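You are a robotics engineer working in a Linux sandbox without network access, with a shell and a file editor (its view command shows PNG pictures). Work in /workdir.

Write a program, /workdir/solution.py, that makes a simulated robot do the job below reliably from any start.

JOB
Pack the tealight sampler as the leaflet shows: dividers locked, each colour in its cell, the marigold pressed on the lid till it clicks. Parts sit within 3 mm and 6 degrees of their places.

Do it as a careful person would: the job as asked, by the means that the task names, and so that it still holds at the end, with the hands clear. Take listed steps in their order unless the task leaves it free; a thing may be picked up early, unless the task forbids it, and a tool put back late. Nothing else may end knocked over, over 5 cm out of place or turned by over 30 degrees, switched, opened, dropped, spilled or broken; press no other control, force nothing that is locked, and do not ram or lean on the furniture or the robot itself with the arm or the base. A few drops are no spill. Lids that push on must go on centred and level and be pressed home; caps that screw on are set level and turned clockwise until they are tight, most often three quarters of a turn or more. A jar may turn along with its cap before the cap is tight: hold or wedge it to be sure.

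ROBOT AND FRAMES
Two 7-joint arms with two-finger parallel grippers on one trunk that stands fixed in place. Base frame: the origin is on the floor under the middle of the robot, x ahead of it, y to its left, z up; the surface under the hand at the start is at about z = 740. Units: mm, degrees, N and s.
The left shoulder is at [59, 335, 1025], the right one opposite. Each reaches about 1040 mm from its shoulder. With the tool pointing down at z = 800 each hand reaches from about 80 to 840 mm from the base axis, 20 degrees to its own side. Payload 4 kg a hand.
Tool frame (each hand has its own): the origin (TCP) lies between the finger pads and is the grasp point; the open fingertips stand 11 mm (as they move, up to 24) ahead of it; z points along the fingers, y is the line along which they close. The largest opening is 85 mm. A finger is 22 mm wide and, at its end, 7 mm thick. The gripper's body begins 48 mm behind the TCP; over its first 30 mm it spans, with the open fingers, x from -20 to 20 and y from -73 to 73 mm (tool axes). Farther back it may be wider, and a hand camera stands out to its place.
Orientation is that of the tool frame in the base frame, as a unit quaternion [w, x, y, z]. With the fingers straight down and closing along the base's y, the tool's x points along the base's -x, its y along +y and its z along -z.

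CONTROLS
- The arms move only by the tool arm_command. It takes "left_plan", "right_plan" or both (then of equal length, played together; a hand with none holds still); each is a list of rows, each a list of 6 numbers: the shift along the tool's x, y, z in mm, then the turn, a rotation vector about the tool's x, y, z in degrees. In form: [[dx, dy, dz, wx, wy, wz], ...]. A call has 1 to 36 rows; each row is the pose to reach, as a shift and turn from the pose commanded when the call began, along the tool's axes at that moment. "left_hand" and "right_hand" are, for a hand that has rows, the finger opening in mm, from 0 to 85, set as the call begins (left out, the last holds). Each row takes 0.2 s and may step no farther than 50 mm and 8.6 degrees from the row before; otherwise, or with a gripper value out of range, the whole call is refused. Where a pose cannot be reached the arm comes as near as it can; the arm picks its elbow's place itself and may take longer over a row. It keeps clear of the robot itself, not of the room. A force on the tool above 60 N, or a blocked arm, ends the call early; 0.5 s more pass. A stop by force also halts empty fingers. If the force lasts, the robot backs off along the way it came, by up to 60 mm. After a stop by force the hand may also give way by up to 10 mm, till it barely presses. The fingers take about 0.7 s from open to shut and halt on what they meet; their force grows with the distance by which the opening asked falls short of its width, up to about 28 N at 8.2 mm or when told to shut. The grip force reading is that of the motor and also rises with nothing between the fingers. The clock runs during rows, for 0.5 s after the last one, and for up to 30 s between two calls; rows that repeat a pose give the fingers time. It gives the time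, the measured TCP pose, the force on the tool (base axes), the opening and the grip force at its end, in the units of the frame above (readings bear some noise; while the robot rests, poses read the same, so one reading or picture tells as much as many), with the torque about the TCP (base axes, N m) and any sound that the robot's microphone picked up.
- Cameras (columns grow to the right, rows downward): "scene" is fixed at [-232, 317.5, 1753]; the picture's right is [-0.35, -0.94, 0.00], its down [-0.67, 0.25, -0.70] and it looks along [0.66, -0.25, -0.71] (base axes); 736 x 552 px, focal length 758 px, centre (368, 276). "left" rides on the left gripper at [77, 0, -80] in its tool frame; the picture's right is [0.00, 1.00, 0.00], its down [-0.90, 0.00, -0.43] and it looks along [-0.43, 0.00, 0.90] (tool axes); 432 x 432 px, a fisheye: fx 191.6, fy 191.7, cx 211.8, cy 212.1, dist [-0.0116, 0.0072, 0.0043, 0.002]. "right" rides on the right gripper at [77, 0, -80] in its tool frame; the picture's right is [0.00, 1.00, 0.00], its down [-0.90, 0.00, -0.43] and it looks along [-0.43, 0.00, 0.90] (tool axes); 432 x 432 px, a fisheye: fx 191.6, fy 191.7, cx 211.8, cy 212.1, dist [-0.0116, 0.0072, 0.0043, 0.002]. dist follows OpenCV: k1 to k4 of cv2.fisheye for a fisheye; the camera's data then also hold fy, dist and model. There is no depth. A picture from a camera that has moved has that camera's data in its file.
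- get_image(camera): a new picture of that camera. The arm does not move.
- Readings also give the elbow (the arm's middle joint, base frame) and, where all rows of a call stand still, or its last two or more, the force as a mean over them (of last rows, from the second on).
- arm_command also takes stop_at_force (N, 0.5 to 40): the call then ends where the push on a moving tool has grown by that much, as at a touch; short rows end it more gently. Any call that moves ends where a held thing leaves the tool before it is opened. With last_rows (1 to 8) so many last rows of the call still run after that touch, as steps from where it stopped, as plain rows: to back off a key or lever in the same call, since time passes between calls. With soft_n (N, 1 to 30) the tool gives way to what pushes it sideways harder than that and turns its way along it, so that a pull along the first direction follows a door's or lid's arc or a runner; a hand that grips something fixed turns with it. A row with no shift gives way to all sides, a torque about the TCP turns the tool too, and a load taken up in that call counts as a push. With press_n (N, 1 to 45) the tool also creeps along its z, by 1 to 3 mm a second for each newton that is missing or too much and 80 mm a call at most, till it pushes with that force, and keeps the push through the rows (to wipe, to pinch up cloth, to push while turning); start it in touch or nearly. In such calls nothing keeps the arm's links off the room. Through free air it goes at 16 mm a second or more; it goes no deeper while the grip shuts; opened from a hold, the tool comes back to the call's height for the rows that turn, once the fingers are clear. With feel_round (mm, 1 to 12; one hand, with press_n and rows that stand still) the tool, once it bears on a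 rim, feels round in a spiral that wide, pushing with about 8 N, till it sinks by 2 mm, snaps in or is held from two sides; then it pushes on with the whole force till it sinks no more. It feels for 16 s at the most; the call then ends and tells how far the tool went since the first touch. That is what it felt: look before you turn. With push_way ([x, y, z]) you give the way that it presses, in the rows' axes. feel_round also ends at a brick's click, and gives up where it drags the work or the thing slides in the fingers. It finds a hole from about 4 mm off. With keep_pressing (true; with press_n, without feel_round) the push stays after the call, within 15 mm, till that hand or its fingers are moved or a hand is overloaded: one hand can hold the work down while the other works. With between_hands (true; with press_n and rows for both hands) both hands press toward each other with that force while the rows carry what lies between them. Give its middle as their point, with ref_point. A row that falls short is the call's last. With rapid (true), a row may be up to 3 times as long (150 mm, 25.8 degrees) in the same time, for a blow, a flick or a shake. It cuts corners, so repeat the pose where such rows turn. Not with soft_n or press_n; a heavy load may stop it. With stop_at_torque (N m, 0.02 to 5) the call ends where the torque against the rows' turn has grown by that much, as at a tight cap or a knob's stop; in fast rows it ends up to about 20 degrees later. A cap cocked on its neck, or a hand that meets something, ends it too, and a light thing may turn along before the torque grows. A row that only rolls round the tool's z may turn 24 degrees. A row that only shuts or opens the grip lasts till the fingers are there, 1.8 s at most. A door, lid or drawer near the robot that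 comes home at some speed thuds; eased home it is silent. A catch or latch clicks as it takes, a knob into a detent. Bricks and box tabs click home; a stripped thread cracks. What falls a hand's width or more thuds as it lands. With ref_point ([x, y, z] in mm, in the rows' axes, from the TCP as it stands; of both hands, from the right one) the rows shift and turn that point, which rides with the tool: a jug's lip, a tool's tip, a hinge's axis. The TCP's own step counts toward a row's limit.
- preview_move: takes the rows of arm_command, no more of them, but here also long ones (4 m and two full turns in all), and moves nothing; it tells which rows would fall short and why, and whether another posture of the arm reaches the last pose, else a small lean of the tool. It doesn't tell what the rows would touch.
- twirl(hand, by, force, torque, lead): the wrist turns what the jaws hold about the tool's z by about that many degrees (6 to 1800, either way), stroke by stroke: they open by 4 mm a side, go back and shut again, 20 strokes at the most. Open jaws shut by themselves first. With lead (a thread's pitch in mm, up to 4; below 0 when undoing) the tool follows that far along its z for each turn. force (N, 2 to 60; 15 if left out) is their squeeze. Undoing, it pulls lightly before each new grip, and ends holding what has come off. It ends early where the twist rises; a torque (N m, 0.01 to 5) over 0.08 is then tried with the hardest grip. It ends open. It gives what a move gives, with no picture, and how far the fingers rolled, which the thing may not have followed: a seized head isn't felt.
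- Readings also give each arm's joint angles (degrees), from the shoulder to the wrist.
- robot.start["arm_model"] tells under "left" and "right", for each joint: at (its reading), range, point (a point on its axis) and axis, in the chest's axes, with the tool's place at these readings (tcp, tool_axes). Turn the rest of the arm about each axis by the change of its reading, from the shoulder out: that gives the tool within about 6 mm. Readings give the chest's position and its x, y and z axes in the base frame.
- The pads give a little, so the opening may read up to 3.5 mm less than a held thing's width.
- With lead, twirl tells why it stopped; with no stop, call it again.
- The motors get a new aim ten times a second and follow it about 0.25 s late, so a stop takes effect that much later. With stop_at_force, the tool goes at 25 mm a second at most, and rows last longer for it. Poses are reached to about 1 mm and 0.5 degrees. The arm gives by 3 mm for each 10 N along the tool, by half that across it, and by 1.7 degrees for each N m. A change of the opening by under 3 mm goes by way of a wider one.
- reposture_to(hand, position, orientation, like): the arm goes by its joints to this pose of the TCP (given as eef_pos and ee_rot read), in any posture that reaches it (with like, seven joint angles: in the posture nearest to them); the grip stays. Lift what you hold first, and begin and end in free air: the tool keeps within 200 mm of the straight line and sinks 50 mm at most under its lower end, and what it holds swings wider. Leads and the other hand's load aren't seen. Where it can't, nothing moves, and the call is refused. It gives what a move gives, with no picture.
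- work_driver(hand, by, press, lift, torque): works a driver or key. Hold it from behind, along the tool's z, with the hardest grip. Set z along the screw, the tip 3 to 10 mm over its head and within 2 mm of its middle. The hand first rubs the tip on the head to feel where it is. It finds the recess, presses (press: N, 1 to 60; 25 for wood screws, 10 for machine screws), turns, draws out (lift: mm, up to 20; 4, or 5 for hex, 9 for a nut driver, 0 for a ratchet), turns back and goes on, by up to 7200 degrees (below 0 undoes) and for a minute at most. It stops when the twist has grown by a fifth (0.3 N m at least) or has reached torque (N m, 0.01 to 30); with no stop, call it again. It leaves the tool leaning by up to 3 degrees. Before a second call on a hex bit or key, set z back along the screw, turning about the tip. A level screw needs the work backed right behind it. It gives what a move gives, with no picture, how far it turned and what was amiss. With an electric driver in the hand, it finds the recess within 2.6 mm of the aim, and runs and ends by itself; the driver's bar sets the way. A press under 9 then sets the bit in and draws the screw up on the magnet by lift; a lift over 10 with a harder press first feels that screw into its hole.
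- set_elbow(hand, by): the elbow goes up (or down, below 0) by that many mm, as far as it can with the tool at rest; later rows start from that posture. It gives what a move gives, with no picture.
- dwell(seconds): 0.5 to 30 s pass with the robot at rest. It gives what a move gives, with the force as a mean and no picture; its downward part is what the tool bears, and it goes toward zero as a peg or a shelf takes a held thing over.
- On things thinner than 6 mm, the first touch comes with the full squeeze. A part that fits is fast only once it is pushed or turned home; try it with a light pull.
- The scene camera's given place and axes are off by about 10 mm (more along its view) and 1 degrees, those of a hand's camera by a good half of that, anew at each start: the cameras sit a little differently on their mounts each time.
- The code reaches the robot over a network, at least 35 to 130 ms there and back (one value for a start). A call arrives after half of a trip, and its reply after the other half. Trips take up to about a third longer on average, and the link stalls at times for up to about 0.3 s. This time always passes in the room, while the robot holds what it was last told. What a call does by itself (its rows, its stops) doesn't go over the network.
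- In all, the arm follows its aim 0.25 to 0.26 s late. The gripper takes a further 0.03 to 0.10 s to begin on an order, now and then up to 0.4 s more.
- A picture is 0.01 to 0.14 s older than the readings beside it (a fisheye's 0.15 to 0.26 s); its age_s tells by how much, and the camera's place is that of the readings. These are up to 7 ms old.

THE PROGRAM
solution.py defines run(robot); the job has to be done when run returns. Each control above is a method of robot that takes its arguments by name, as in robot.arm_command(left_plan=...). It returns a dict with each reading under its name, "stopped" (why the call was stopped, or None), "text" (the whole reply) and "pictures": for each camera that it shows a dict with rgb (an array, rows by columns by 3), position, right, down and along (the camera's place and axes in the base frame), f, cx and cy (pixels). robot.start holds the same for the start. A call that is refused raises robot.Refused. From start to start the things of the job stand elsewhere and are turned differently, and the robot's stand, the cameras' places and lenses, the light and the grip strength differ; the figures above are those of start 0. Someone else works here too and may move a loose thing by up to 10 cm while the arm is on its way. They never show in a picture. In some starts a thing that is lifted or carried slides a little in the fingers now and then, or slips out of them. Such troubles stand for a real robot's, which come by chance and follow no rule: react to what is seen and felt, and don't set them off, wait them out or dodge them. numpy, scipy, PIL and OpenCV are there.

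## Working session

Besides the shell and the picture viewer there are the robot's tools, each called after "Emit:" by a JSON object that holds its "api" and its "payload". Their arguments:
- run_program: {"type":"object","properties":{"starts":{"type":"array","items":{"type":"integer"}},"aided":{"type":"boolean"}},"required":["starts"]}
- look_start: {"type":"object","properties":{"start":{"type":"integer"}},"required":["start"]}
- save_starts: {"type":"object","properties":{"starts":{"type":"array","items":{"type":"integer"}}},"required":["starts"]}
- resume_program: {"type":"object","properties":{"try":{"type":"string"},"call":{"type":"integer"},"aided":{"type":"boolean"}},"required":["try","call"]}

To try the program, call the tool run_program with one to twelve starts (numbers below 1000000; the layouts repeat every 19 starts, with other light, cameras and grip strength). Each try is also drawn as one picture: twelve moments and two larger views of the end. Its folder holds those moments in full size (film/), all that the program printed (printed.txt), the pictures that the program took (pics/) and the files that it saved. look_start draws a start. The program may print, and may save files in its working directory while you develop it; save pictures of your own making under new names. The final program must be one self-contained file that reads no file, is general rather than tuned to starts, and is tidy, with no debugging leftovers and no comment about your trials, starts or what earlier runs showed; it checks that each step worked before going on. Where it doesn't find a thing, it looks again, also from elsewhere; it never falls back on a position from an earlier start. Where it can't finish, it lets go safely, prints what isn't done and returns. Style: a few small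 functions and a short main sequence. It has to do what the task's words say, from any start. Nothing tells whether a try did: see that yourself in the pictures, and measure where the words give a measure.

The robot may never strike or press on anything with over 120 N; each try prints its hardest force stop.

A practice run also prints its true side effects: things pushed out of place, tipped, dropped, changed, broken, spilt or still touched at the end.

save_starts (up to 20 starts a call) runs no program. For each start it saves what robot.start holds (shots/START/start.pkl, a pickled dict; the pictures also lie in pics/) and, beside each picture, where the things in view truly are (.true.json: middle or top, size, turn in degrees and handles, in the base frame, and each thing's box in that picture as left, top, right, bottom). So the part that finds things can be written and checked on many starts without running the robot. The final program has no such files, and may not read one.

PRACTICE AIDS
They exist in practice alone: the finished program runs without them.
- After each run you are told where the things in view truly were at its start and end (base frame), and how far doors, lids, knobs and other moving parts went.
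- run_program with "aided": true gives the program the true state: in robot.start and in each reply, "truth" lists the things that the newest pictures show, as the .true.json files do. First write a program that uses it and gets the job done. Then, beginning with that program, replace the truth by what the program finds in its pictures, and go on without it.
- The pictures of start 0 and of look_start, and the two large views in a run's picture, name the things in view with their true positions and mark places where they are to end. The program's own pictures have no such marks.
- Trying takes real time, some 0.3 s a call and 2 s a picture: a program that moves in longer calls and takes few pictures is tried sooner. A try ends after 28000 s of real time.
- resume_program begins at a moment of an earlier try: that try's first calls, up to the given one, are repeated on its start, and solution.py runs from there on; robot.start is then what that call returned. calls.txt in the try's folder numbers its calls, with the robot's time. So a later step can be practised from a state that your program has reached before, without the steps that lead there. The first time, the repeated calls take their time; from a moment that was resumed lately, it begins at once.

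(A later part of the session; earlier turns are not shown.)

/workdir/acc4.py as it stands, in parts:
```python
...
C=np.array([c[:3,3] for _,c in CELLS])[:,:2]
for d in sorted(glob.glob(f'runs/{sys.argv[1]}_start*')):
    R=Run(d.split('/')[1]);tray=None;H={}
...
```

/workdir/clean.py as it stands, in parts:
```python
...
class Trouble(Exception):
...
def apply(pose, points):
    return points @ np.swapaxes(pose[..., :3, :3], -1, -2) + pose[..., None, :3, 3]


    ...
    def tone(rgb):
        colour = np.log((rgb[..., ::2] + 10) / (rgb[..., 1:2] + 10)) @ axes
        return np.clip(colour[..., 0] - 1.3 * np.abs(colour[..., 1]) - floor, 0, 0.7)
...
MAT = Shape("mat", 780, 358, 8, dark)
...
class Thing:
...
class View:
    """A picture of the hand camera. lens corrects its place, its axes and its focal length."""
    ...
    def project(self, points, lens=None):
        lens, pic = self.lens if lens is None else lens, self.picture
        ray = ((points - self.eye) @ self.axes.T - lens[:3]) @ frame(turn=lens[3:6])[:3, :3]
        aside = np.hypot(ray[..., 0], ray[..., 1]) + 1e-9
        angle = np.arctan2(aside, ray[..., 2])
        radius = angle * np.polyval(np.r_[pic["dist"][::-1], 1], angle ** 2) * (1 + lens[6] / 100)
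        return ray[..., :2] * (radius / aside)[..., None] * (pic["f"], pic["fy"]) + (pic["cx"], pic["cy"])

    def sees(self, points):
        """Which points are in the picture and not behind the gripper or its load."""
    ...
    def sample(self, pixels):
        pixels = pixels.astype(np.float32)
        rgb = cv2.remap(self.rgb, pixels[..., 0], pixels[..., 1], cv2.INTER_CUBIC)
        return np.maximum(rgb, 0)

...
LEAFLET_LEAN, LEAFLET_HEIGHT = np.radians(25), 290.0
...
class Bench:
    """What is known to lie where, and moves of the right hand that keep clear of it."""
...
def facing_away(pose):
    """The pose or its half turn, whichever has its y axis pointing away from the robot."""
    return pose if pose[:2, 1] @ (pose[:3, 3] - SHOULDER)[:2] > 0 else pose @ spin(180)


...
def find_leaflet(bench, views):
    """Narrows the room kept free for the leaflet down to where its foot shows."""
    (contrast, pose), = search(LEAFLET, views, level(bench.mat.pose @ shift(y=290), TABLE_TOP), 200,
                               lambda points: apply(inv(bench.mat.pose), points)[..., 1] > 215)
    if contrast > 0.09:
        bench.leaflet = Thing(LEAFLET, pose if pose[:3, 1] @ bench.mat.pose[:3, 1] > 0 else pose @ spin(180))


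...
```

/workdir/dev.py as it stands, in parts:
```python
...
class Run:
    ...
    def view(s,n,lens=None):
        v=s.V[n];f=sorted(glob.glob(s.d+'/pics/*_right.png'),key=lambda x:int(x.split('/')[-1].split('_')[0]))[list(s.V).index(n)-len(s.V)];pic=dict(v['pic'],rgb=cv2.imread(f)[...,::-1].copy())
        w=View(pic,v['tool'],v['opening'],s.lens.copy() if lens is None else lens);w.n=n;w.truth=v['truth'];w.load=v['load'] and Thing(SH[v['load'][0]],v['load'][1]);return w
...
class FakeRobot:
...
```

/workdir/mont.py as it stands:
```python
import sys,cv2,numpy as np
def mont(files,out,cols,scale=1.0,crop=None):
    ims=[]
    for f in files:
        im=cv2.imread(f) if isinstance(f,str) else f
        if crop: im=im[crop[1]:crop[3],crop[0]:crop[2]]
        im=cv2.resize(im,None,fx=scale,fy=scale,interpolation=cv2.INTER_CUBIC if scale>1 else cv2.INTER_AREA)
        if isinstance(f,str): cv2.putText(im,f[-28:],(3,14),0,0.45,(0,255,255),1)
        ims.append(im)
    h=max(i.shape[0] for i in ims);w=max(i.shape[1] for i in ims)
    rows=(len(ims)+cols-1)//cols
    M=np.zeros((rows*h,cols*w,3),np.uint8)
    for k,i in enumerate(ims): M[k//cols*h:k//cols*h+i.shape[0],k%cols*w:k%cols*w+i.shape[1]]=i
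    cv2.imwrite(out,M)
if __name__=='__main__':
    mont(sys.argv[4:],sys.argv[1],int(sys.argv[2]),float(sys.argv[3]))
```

View /workdir/open.png

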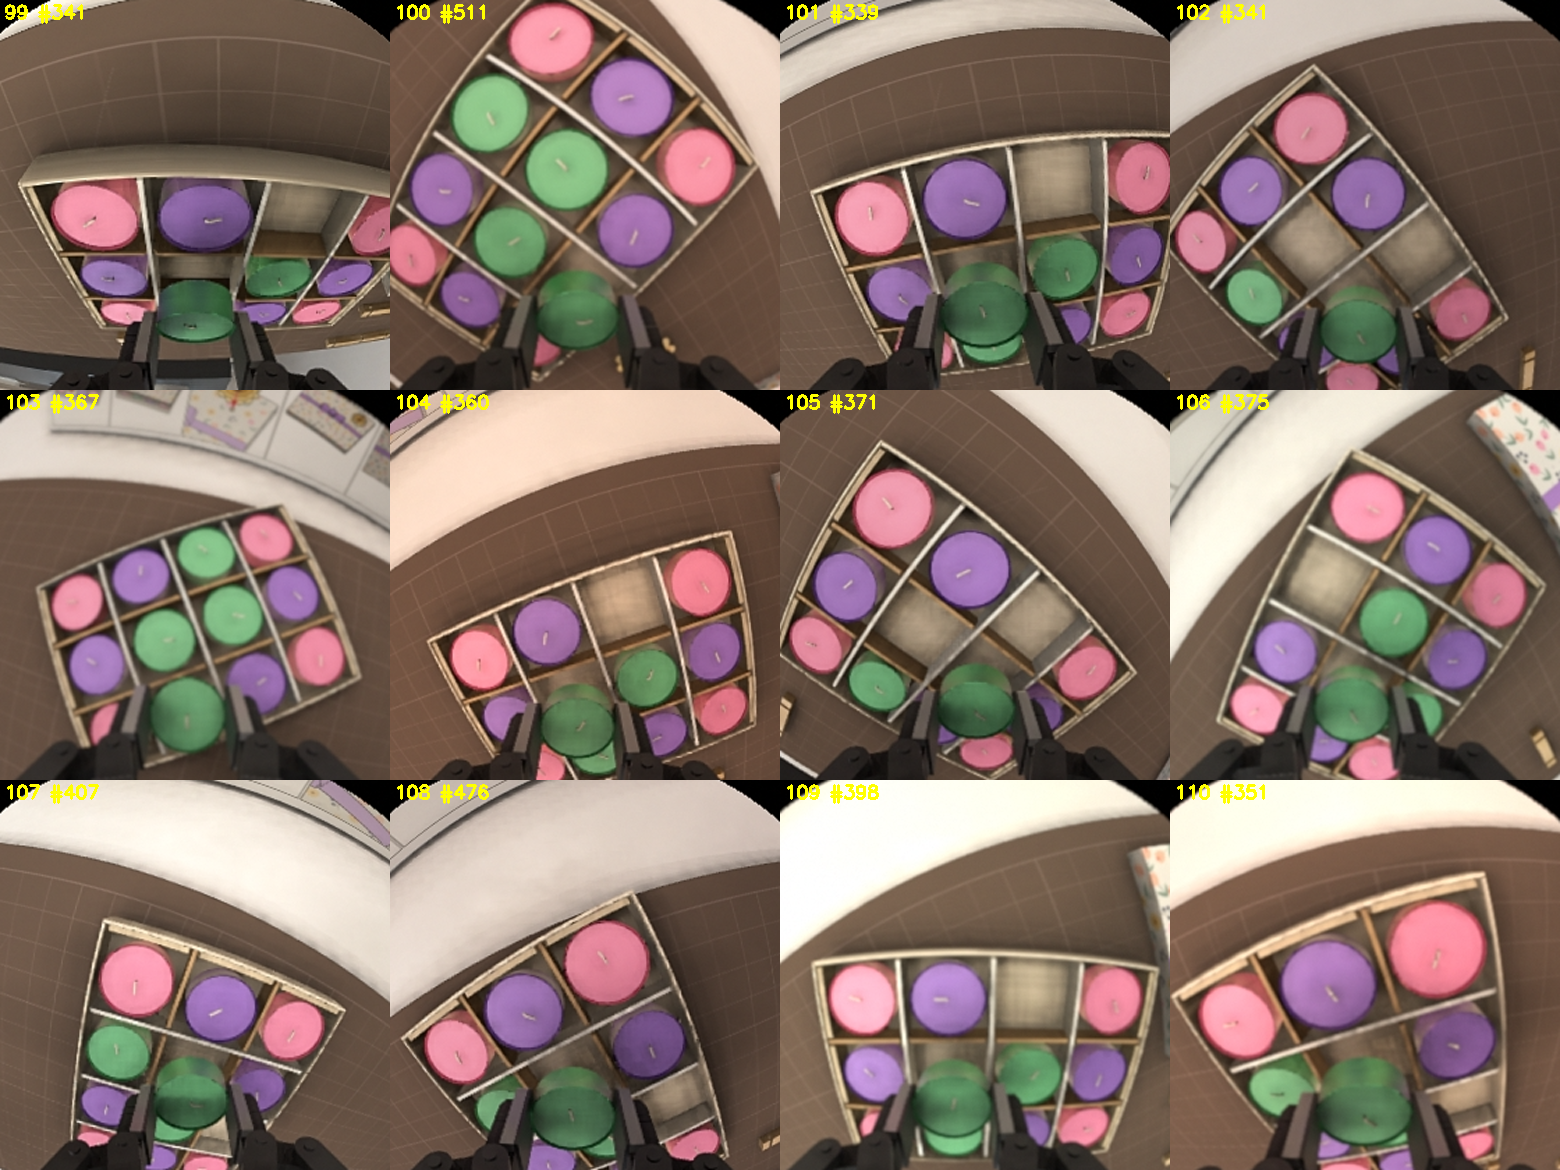

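View /workdir/closed.png

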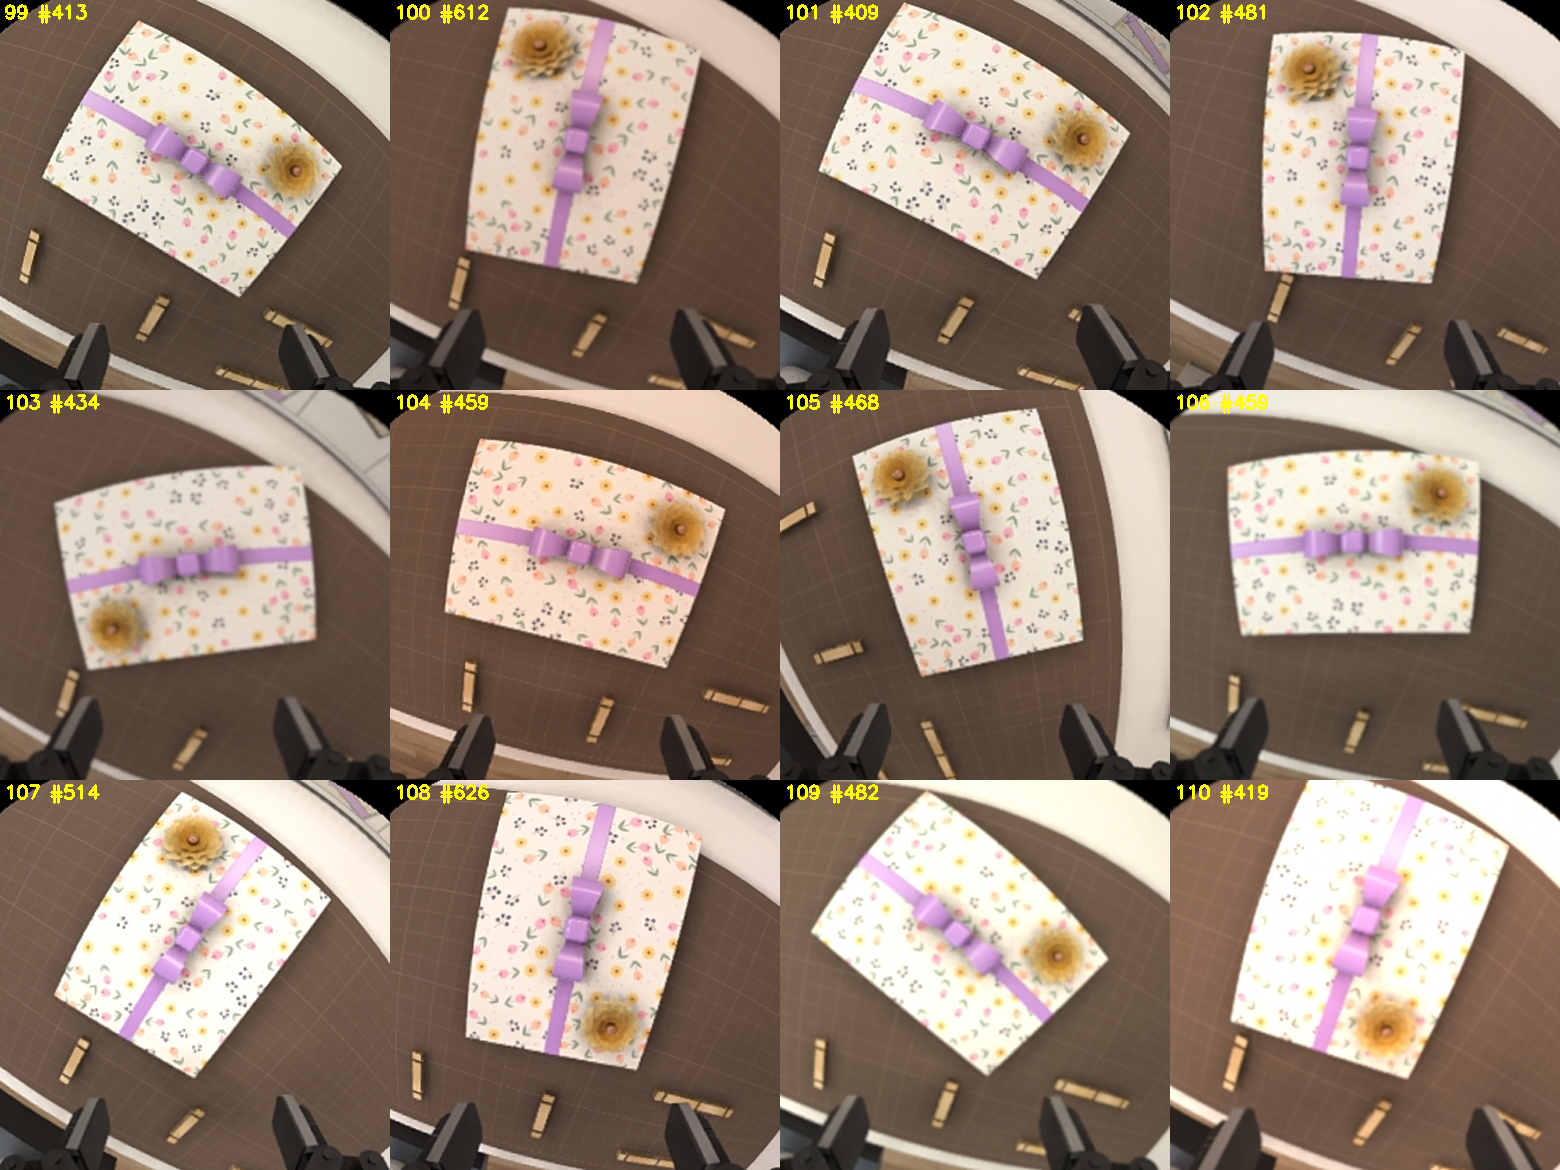

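```bash
cd /workdir; cat > endview.py <<'E'
import sys,glob,cv2,numpy as np,json
for f in sorted(glob.glob('/workdir/src/[a-c]_*.py')): exec(compile(open(f).read(),f,'exec'))
A=[];B=[]
for d in sorted(glob.glob(f'runs/{sys.argv[1]}_start*'),key=lambda d:int(d.split('start')[1])):
    fs=sorted(glob.glob(d+'/pics/*_right.png'),key=lambda x:int(x.split('/')[-1].split('_')[0]))
    def full(f):
        rgb=cv2.imread(f)[30:290,90:335,::-1].astype(np.float32)
        return all((cv2.connectedComponentsWithStats(cv2.erode((s.tone(rgb)>0.15).astype(np.uint8),np.ones((11,11))))[2][1:,4]>200).sum()>=4 for s in TEALIGHTS)
    k=next((f for f in fs[::-1] if full(f)),fs[0])
    for L,f in ((A,k),(B,fs[-1])):
        im=cv2.resize(cv2.imread(f)[20:300,76:356],(390,390),interpolation=cv2.INTER_CUBIC);cv2.putText(im,d.split('start')[1]+' #'+f.split('/')[-1][:3],(4,18),0,.6,(0,255,255),2);L.append(im)
for L,n in ((A,'open.png'),(B,'closed.png')):
    while len(L)%4: L.append(0*L[0])
    cv2.imwrite(n,np.vstack([np.hstack(L[i:i+4]) for i in range(0,len(L),4)]))
E
python3 endview.py 041; ls *.png | head -40
```

```text
closed.png
m.png
open.png
```

View /workdir/open.png

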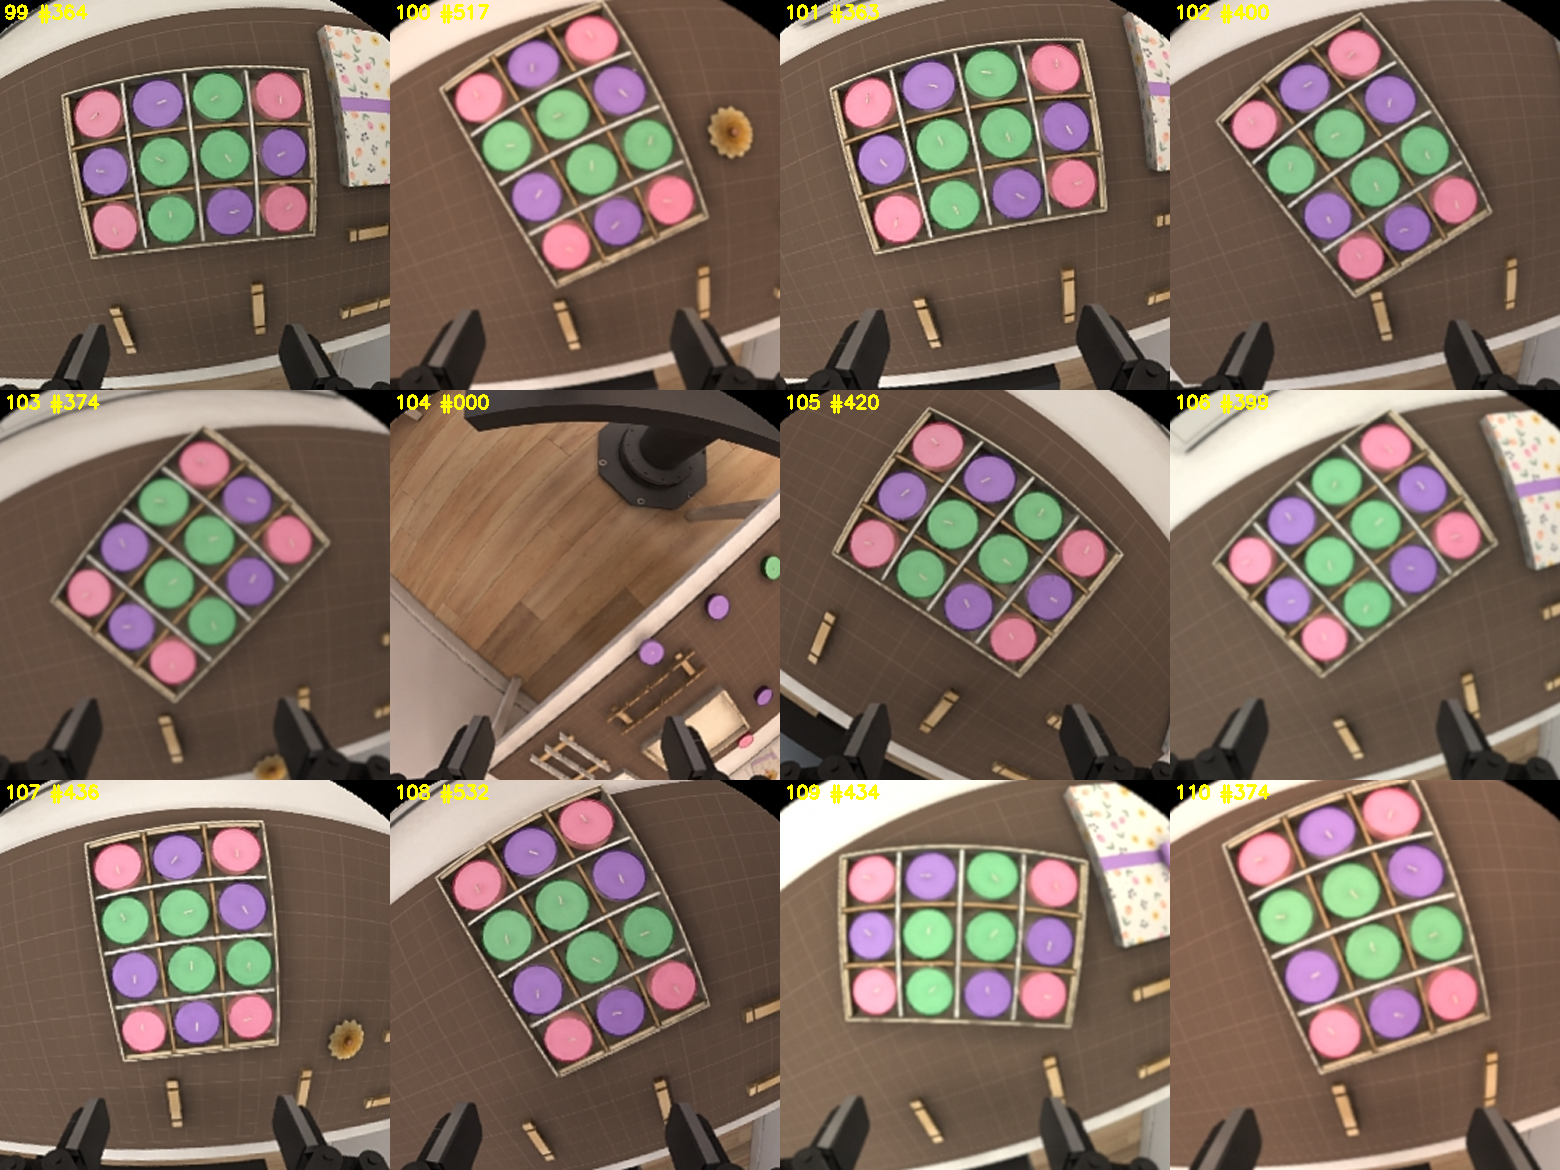

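View /workdir/start0/pics/000_scene.png

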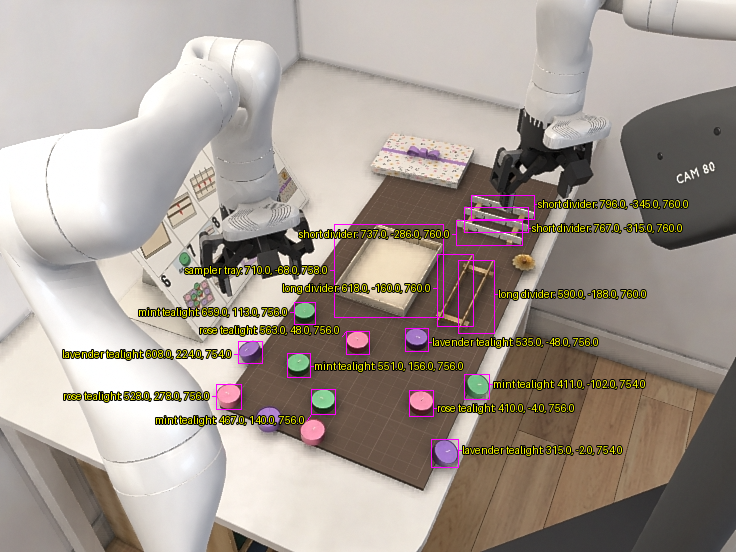

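```bash
cd /workdir; cat > leaf.py <<'E'
from dev import *
out=[];seen=set()
for d in sorted(glob.glob('runs/04[01]_start*')):
    s=int(d.split('start')[1])
    if s%19 in seen: continue
    seen.add(s%19)
    fs=sorted(glob.glob(d+'/pics/*_right.png'),key=lambda x:int(x.split('/')[-1].split('_')[0]))
    im=cv2.imread(sorted(glob.glob(d+'/film/*'))[-1]);out.append((s%19,im))
out.sort(key=lambda t:t[0]);print(out[0][1].shape,[k for k,_ in out])
T=[]
for k,im in out:
    t=cv2.resize(im,(312,234),interpolation=cv2.INTER_AREA);cv2.putText(t,str(k),(4,18),0,.6,(0,0,255),2);T.append(t)
T.append(0*T[0]);cv2.imwrite('m.png',np.vstack([np.hstack(T[i:i+5]) for i in range(0,20,5)]))
fs=sorted(glob.glob('runs/041_start104/pics/*_right.png'),key=lambda x:int(x.split('/')[-1].split('_')[0]))[-17:-9]
cv2.imwrite('open.png',np.vstack([np.hstack([cv2.imread(f)[:340,40:400] for f in fs[i:i+4]]) for i in (0,4)]))
print(open(fs[0].replace('.png','.json')).read()[:400] if os.path.exists(fs[0].replace('.png','.json')) else os.listdir('runs/041_start104/pics')[:6])
E
python3 leaf.py
```

```text
(400, 640, 3) [0, 1, 2, 3, 4, 5, 6, 7, 8, 9, 10, 11, 12, 13, 14, 15, 16, 17, 18]
{"position": [790.5, -8.1, 904.6], "right": [0.8269, -0.5623, -0.0034], "down": [-0.5525, -0.8137, 0.1805], "along": [-0.1043, -0.1474, -0.9836], "f": 191.6, "cx": 211.8, "cy": 212.1, "fy": 191.7, "dist": [-0.0116, 0.0072, 0.0043, 0.002], "model": "fisheye", "age_s": 0.244}
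```

View /workdir/open.png

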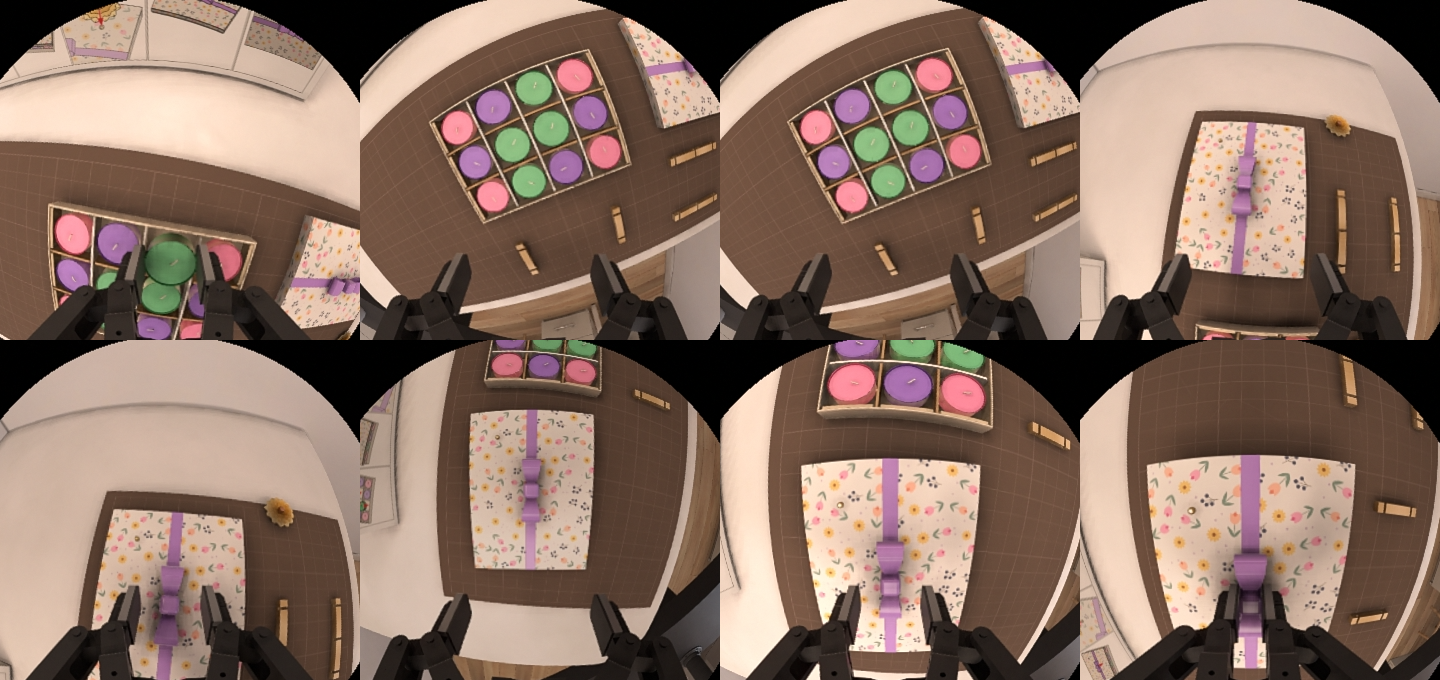

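View /workdir/m.png

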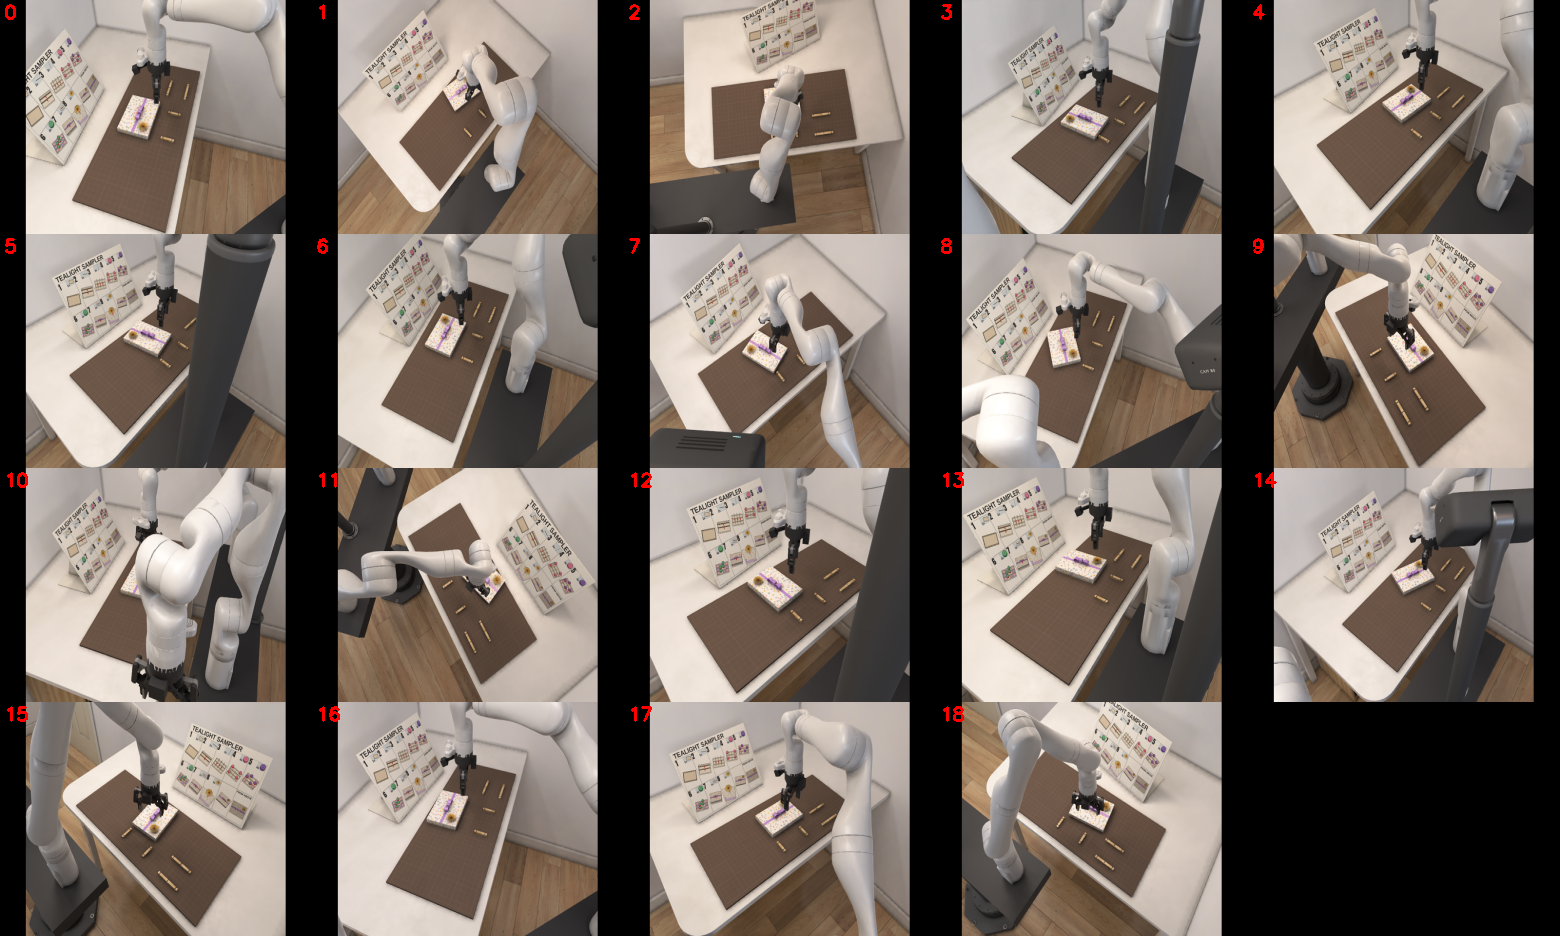

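```bash
cd /workdir; cat > leaf.py <<'E'
from dev import *
out={}
for d in sorted(glob.glob('runs/0[34]*_start*/dev.pkl'))[::-1]:
    name=d.split('/')[1];s=int(name.split('start')[1])
    if s%19 in out or name[:3] not in ('040','036','039','035','038'): continue
    try:
        R=Run(name);f=[f for f in R.fits if f['who']=='survey'][-1]
        b=Bench(FakeRobot(0));b.hand.lens[:]=R.lens;b.mat=Thing(MAT,facing_away(f['out']))
        b.leaflet=None;find_leaflet(b,[R.view(k) for k in f['views']])
        if not b.leaflet: continue
    except Exception as e: print(name,e);continue
    u,v=np.meshgrid(np.arange(-215,-105,.45),np.arange(140,10,-.45))
    P=apply(b.leaflet.pose,np.stack([u,v*np.sin(LEAFLET_LEAN),v*np.cos(LEAFLET_LEAN)],-1))
    best=None
    for n,w in R.V.items():
        if w['load']: continue
        V=View(dict(w['pic'],rgb=np.zeros((2,2,3))),w['tool'],w['opening'],R.lens);c=P[[0,0,-1,-1],[0,-1,-1,0]]
        q=V.sees(P[::20,::20]).mean()**6*cv2.contourArea(V.project(c).astype(np.float32))
        if best is None or q>best[0]: best=(q,n)
    V=R.view(best[1]);im=V.sample(V.project(P)).clip(0,255).astype(np.uint8)[...,::-1].copy();cv2.putText(im,f'{s%19} ({s})',(4,18),0,.6,(0,0,255),2);out[s%19]=im
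T=[out[k] for k in sorted(out)];print(sorted(out))
while len(T)%7: T.append(0*T[0])
cv2.imwrite('m.png',np.vstack([np.hstack(T[i:i+7]) for i in range(0,len(T),7)]))
E
python3 leaf.py
```

```text
[0, 1, 2, 3, 4, 5, 6, 7, 8, 9, 10, 11, 12, 13, 14, 15, 16, 17, 18]
```

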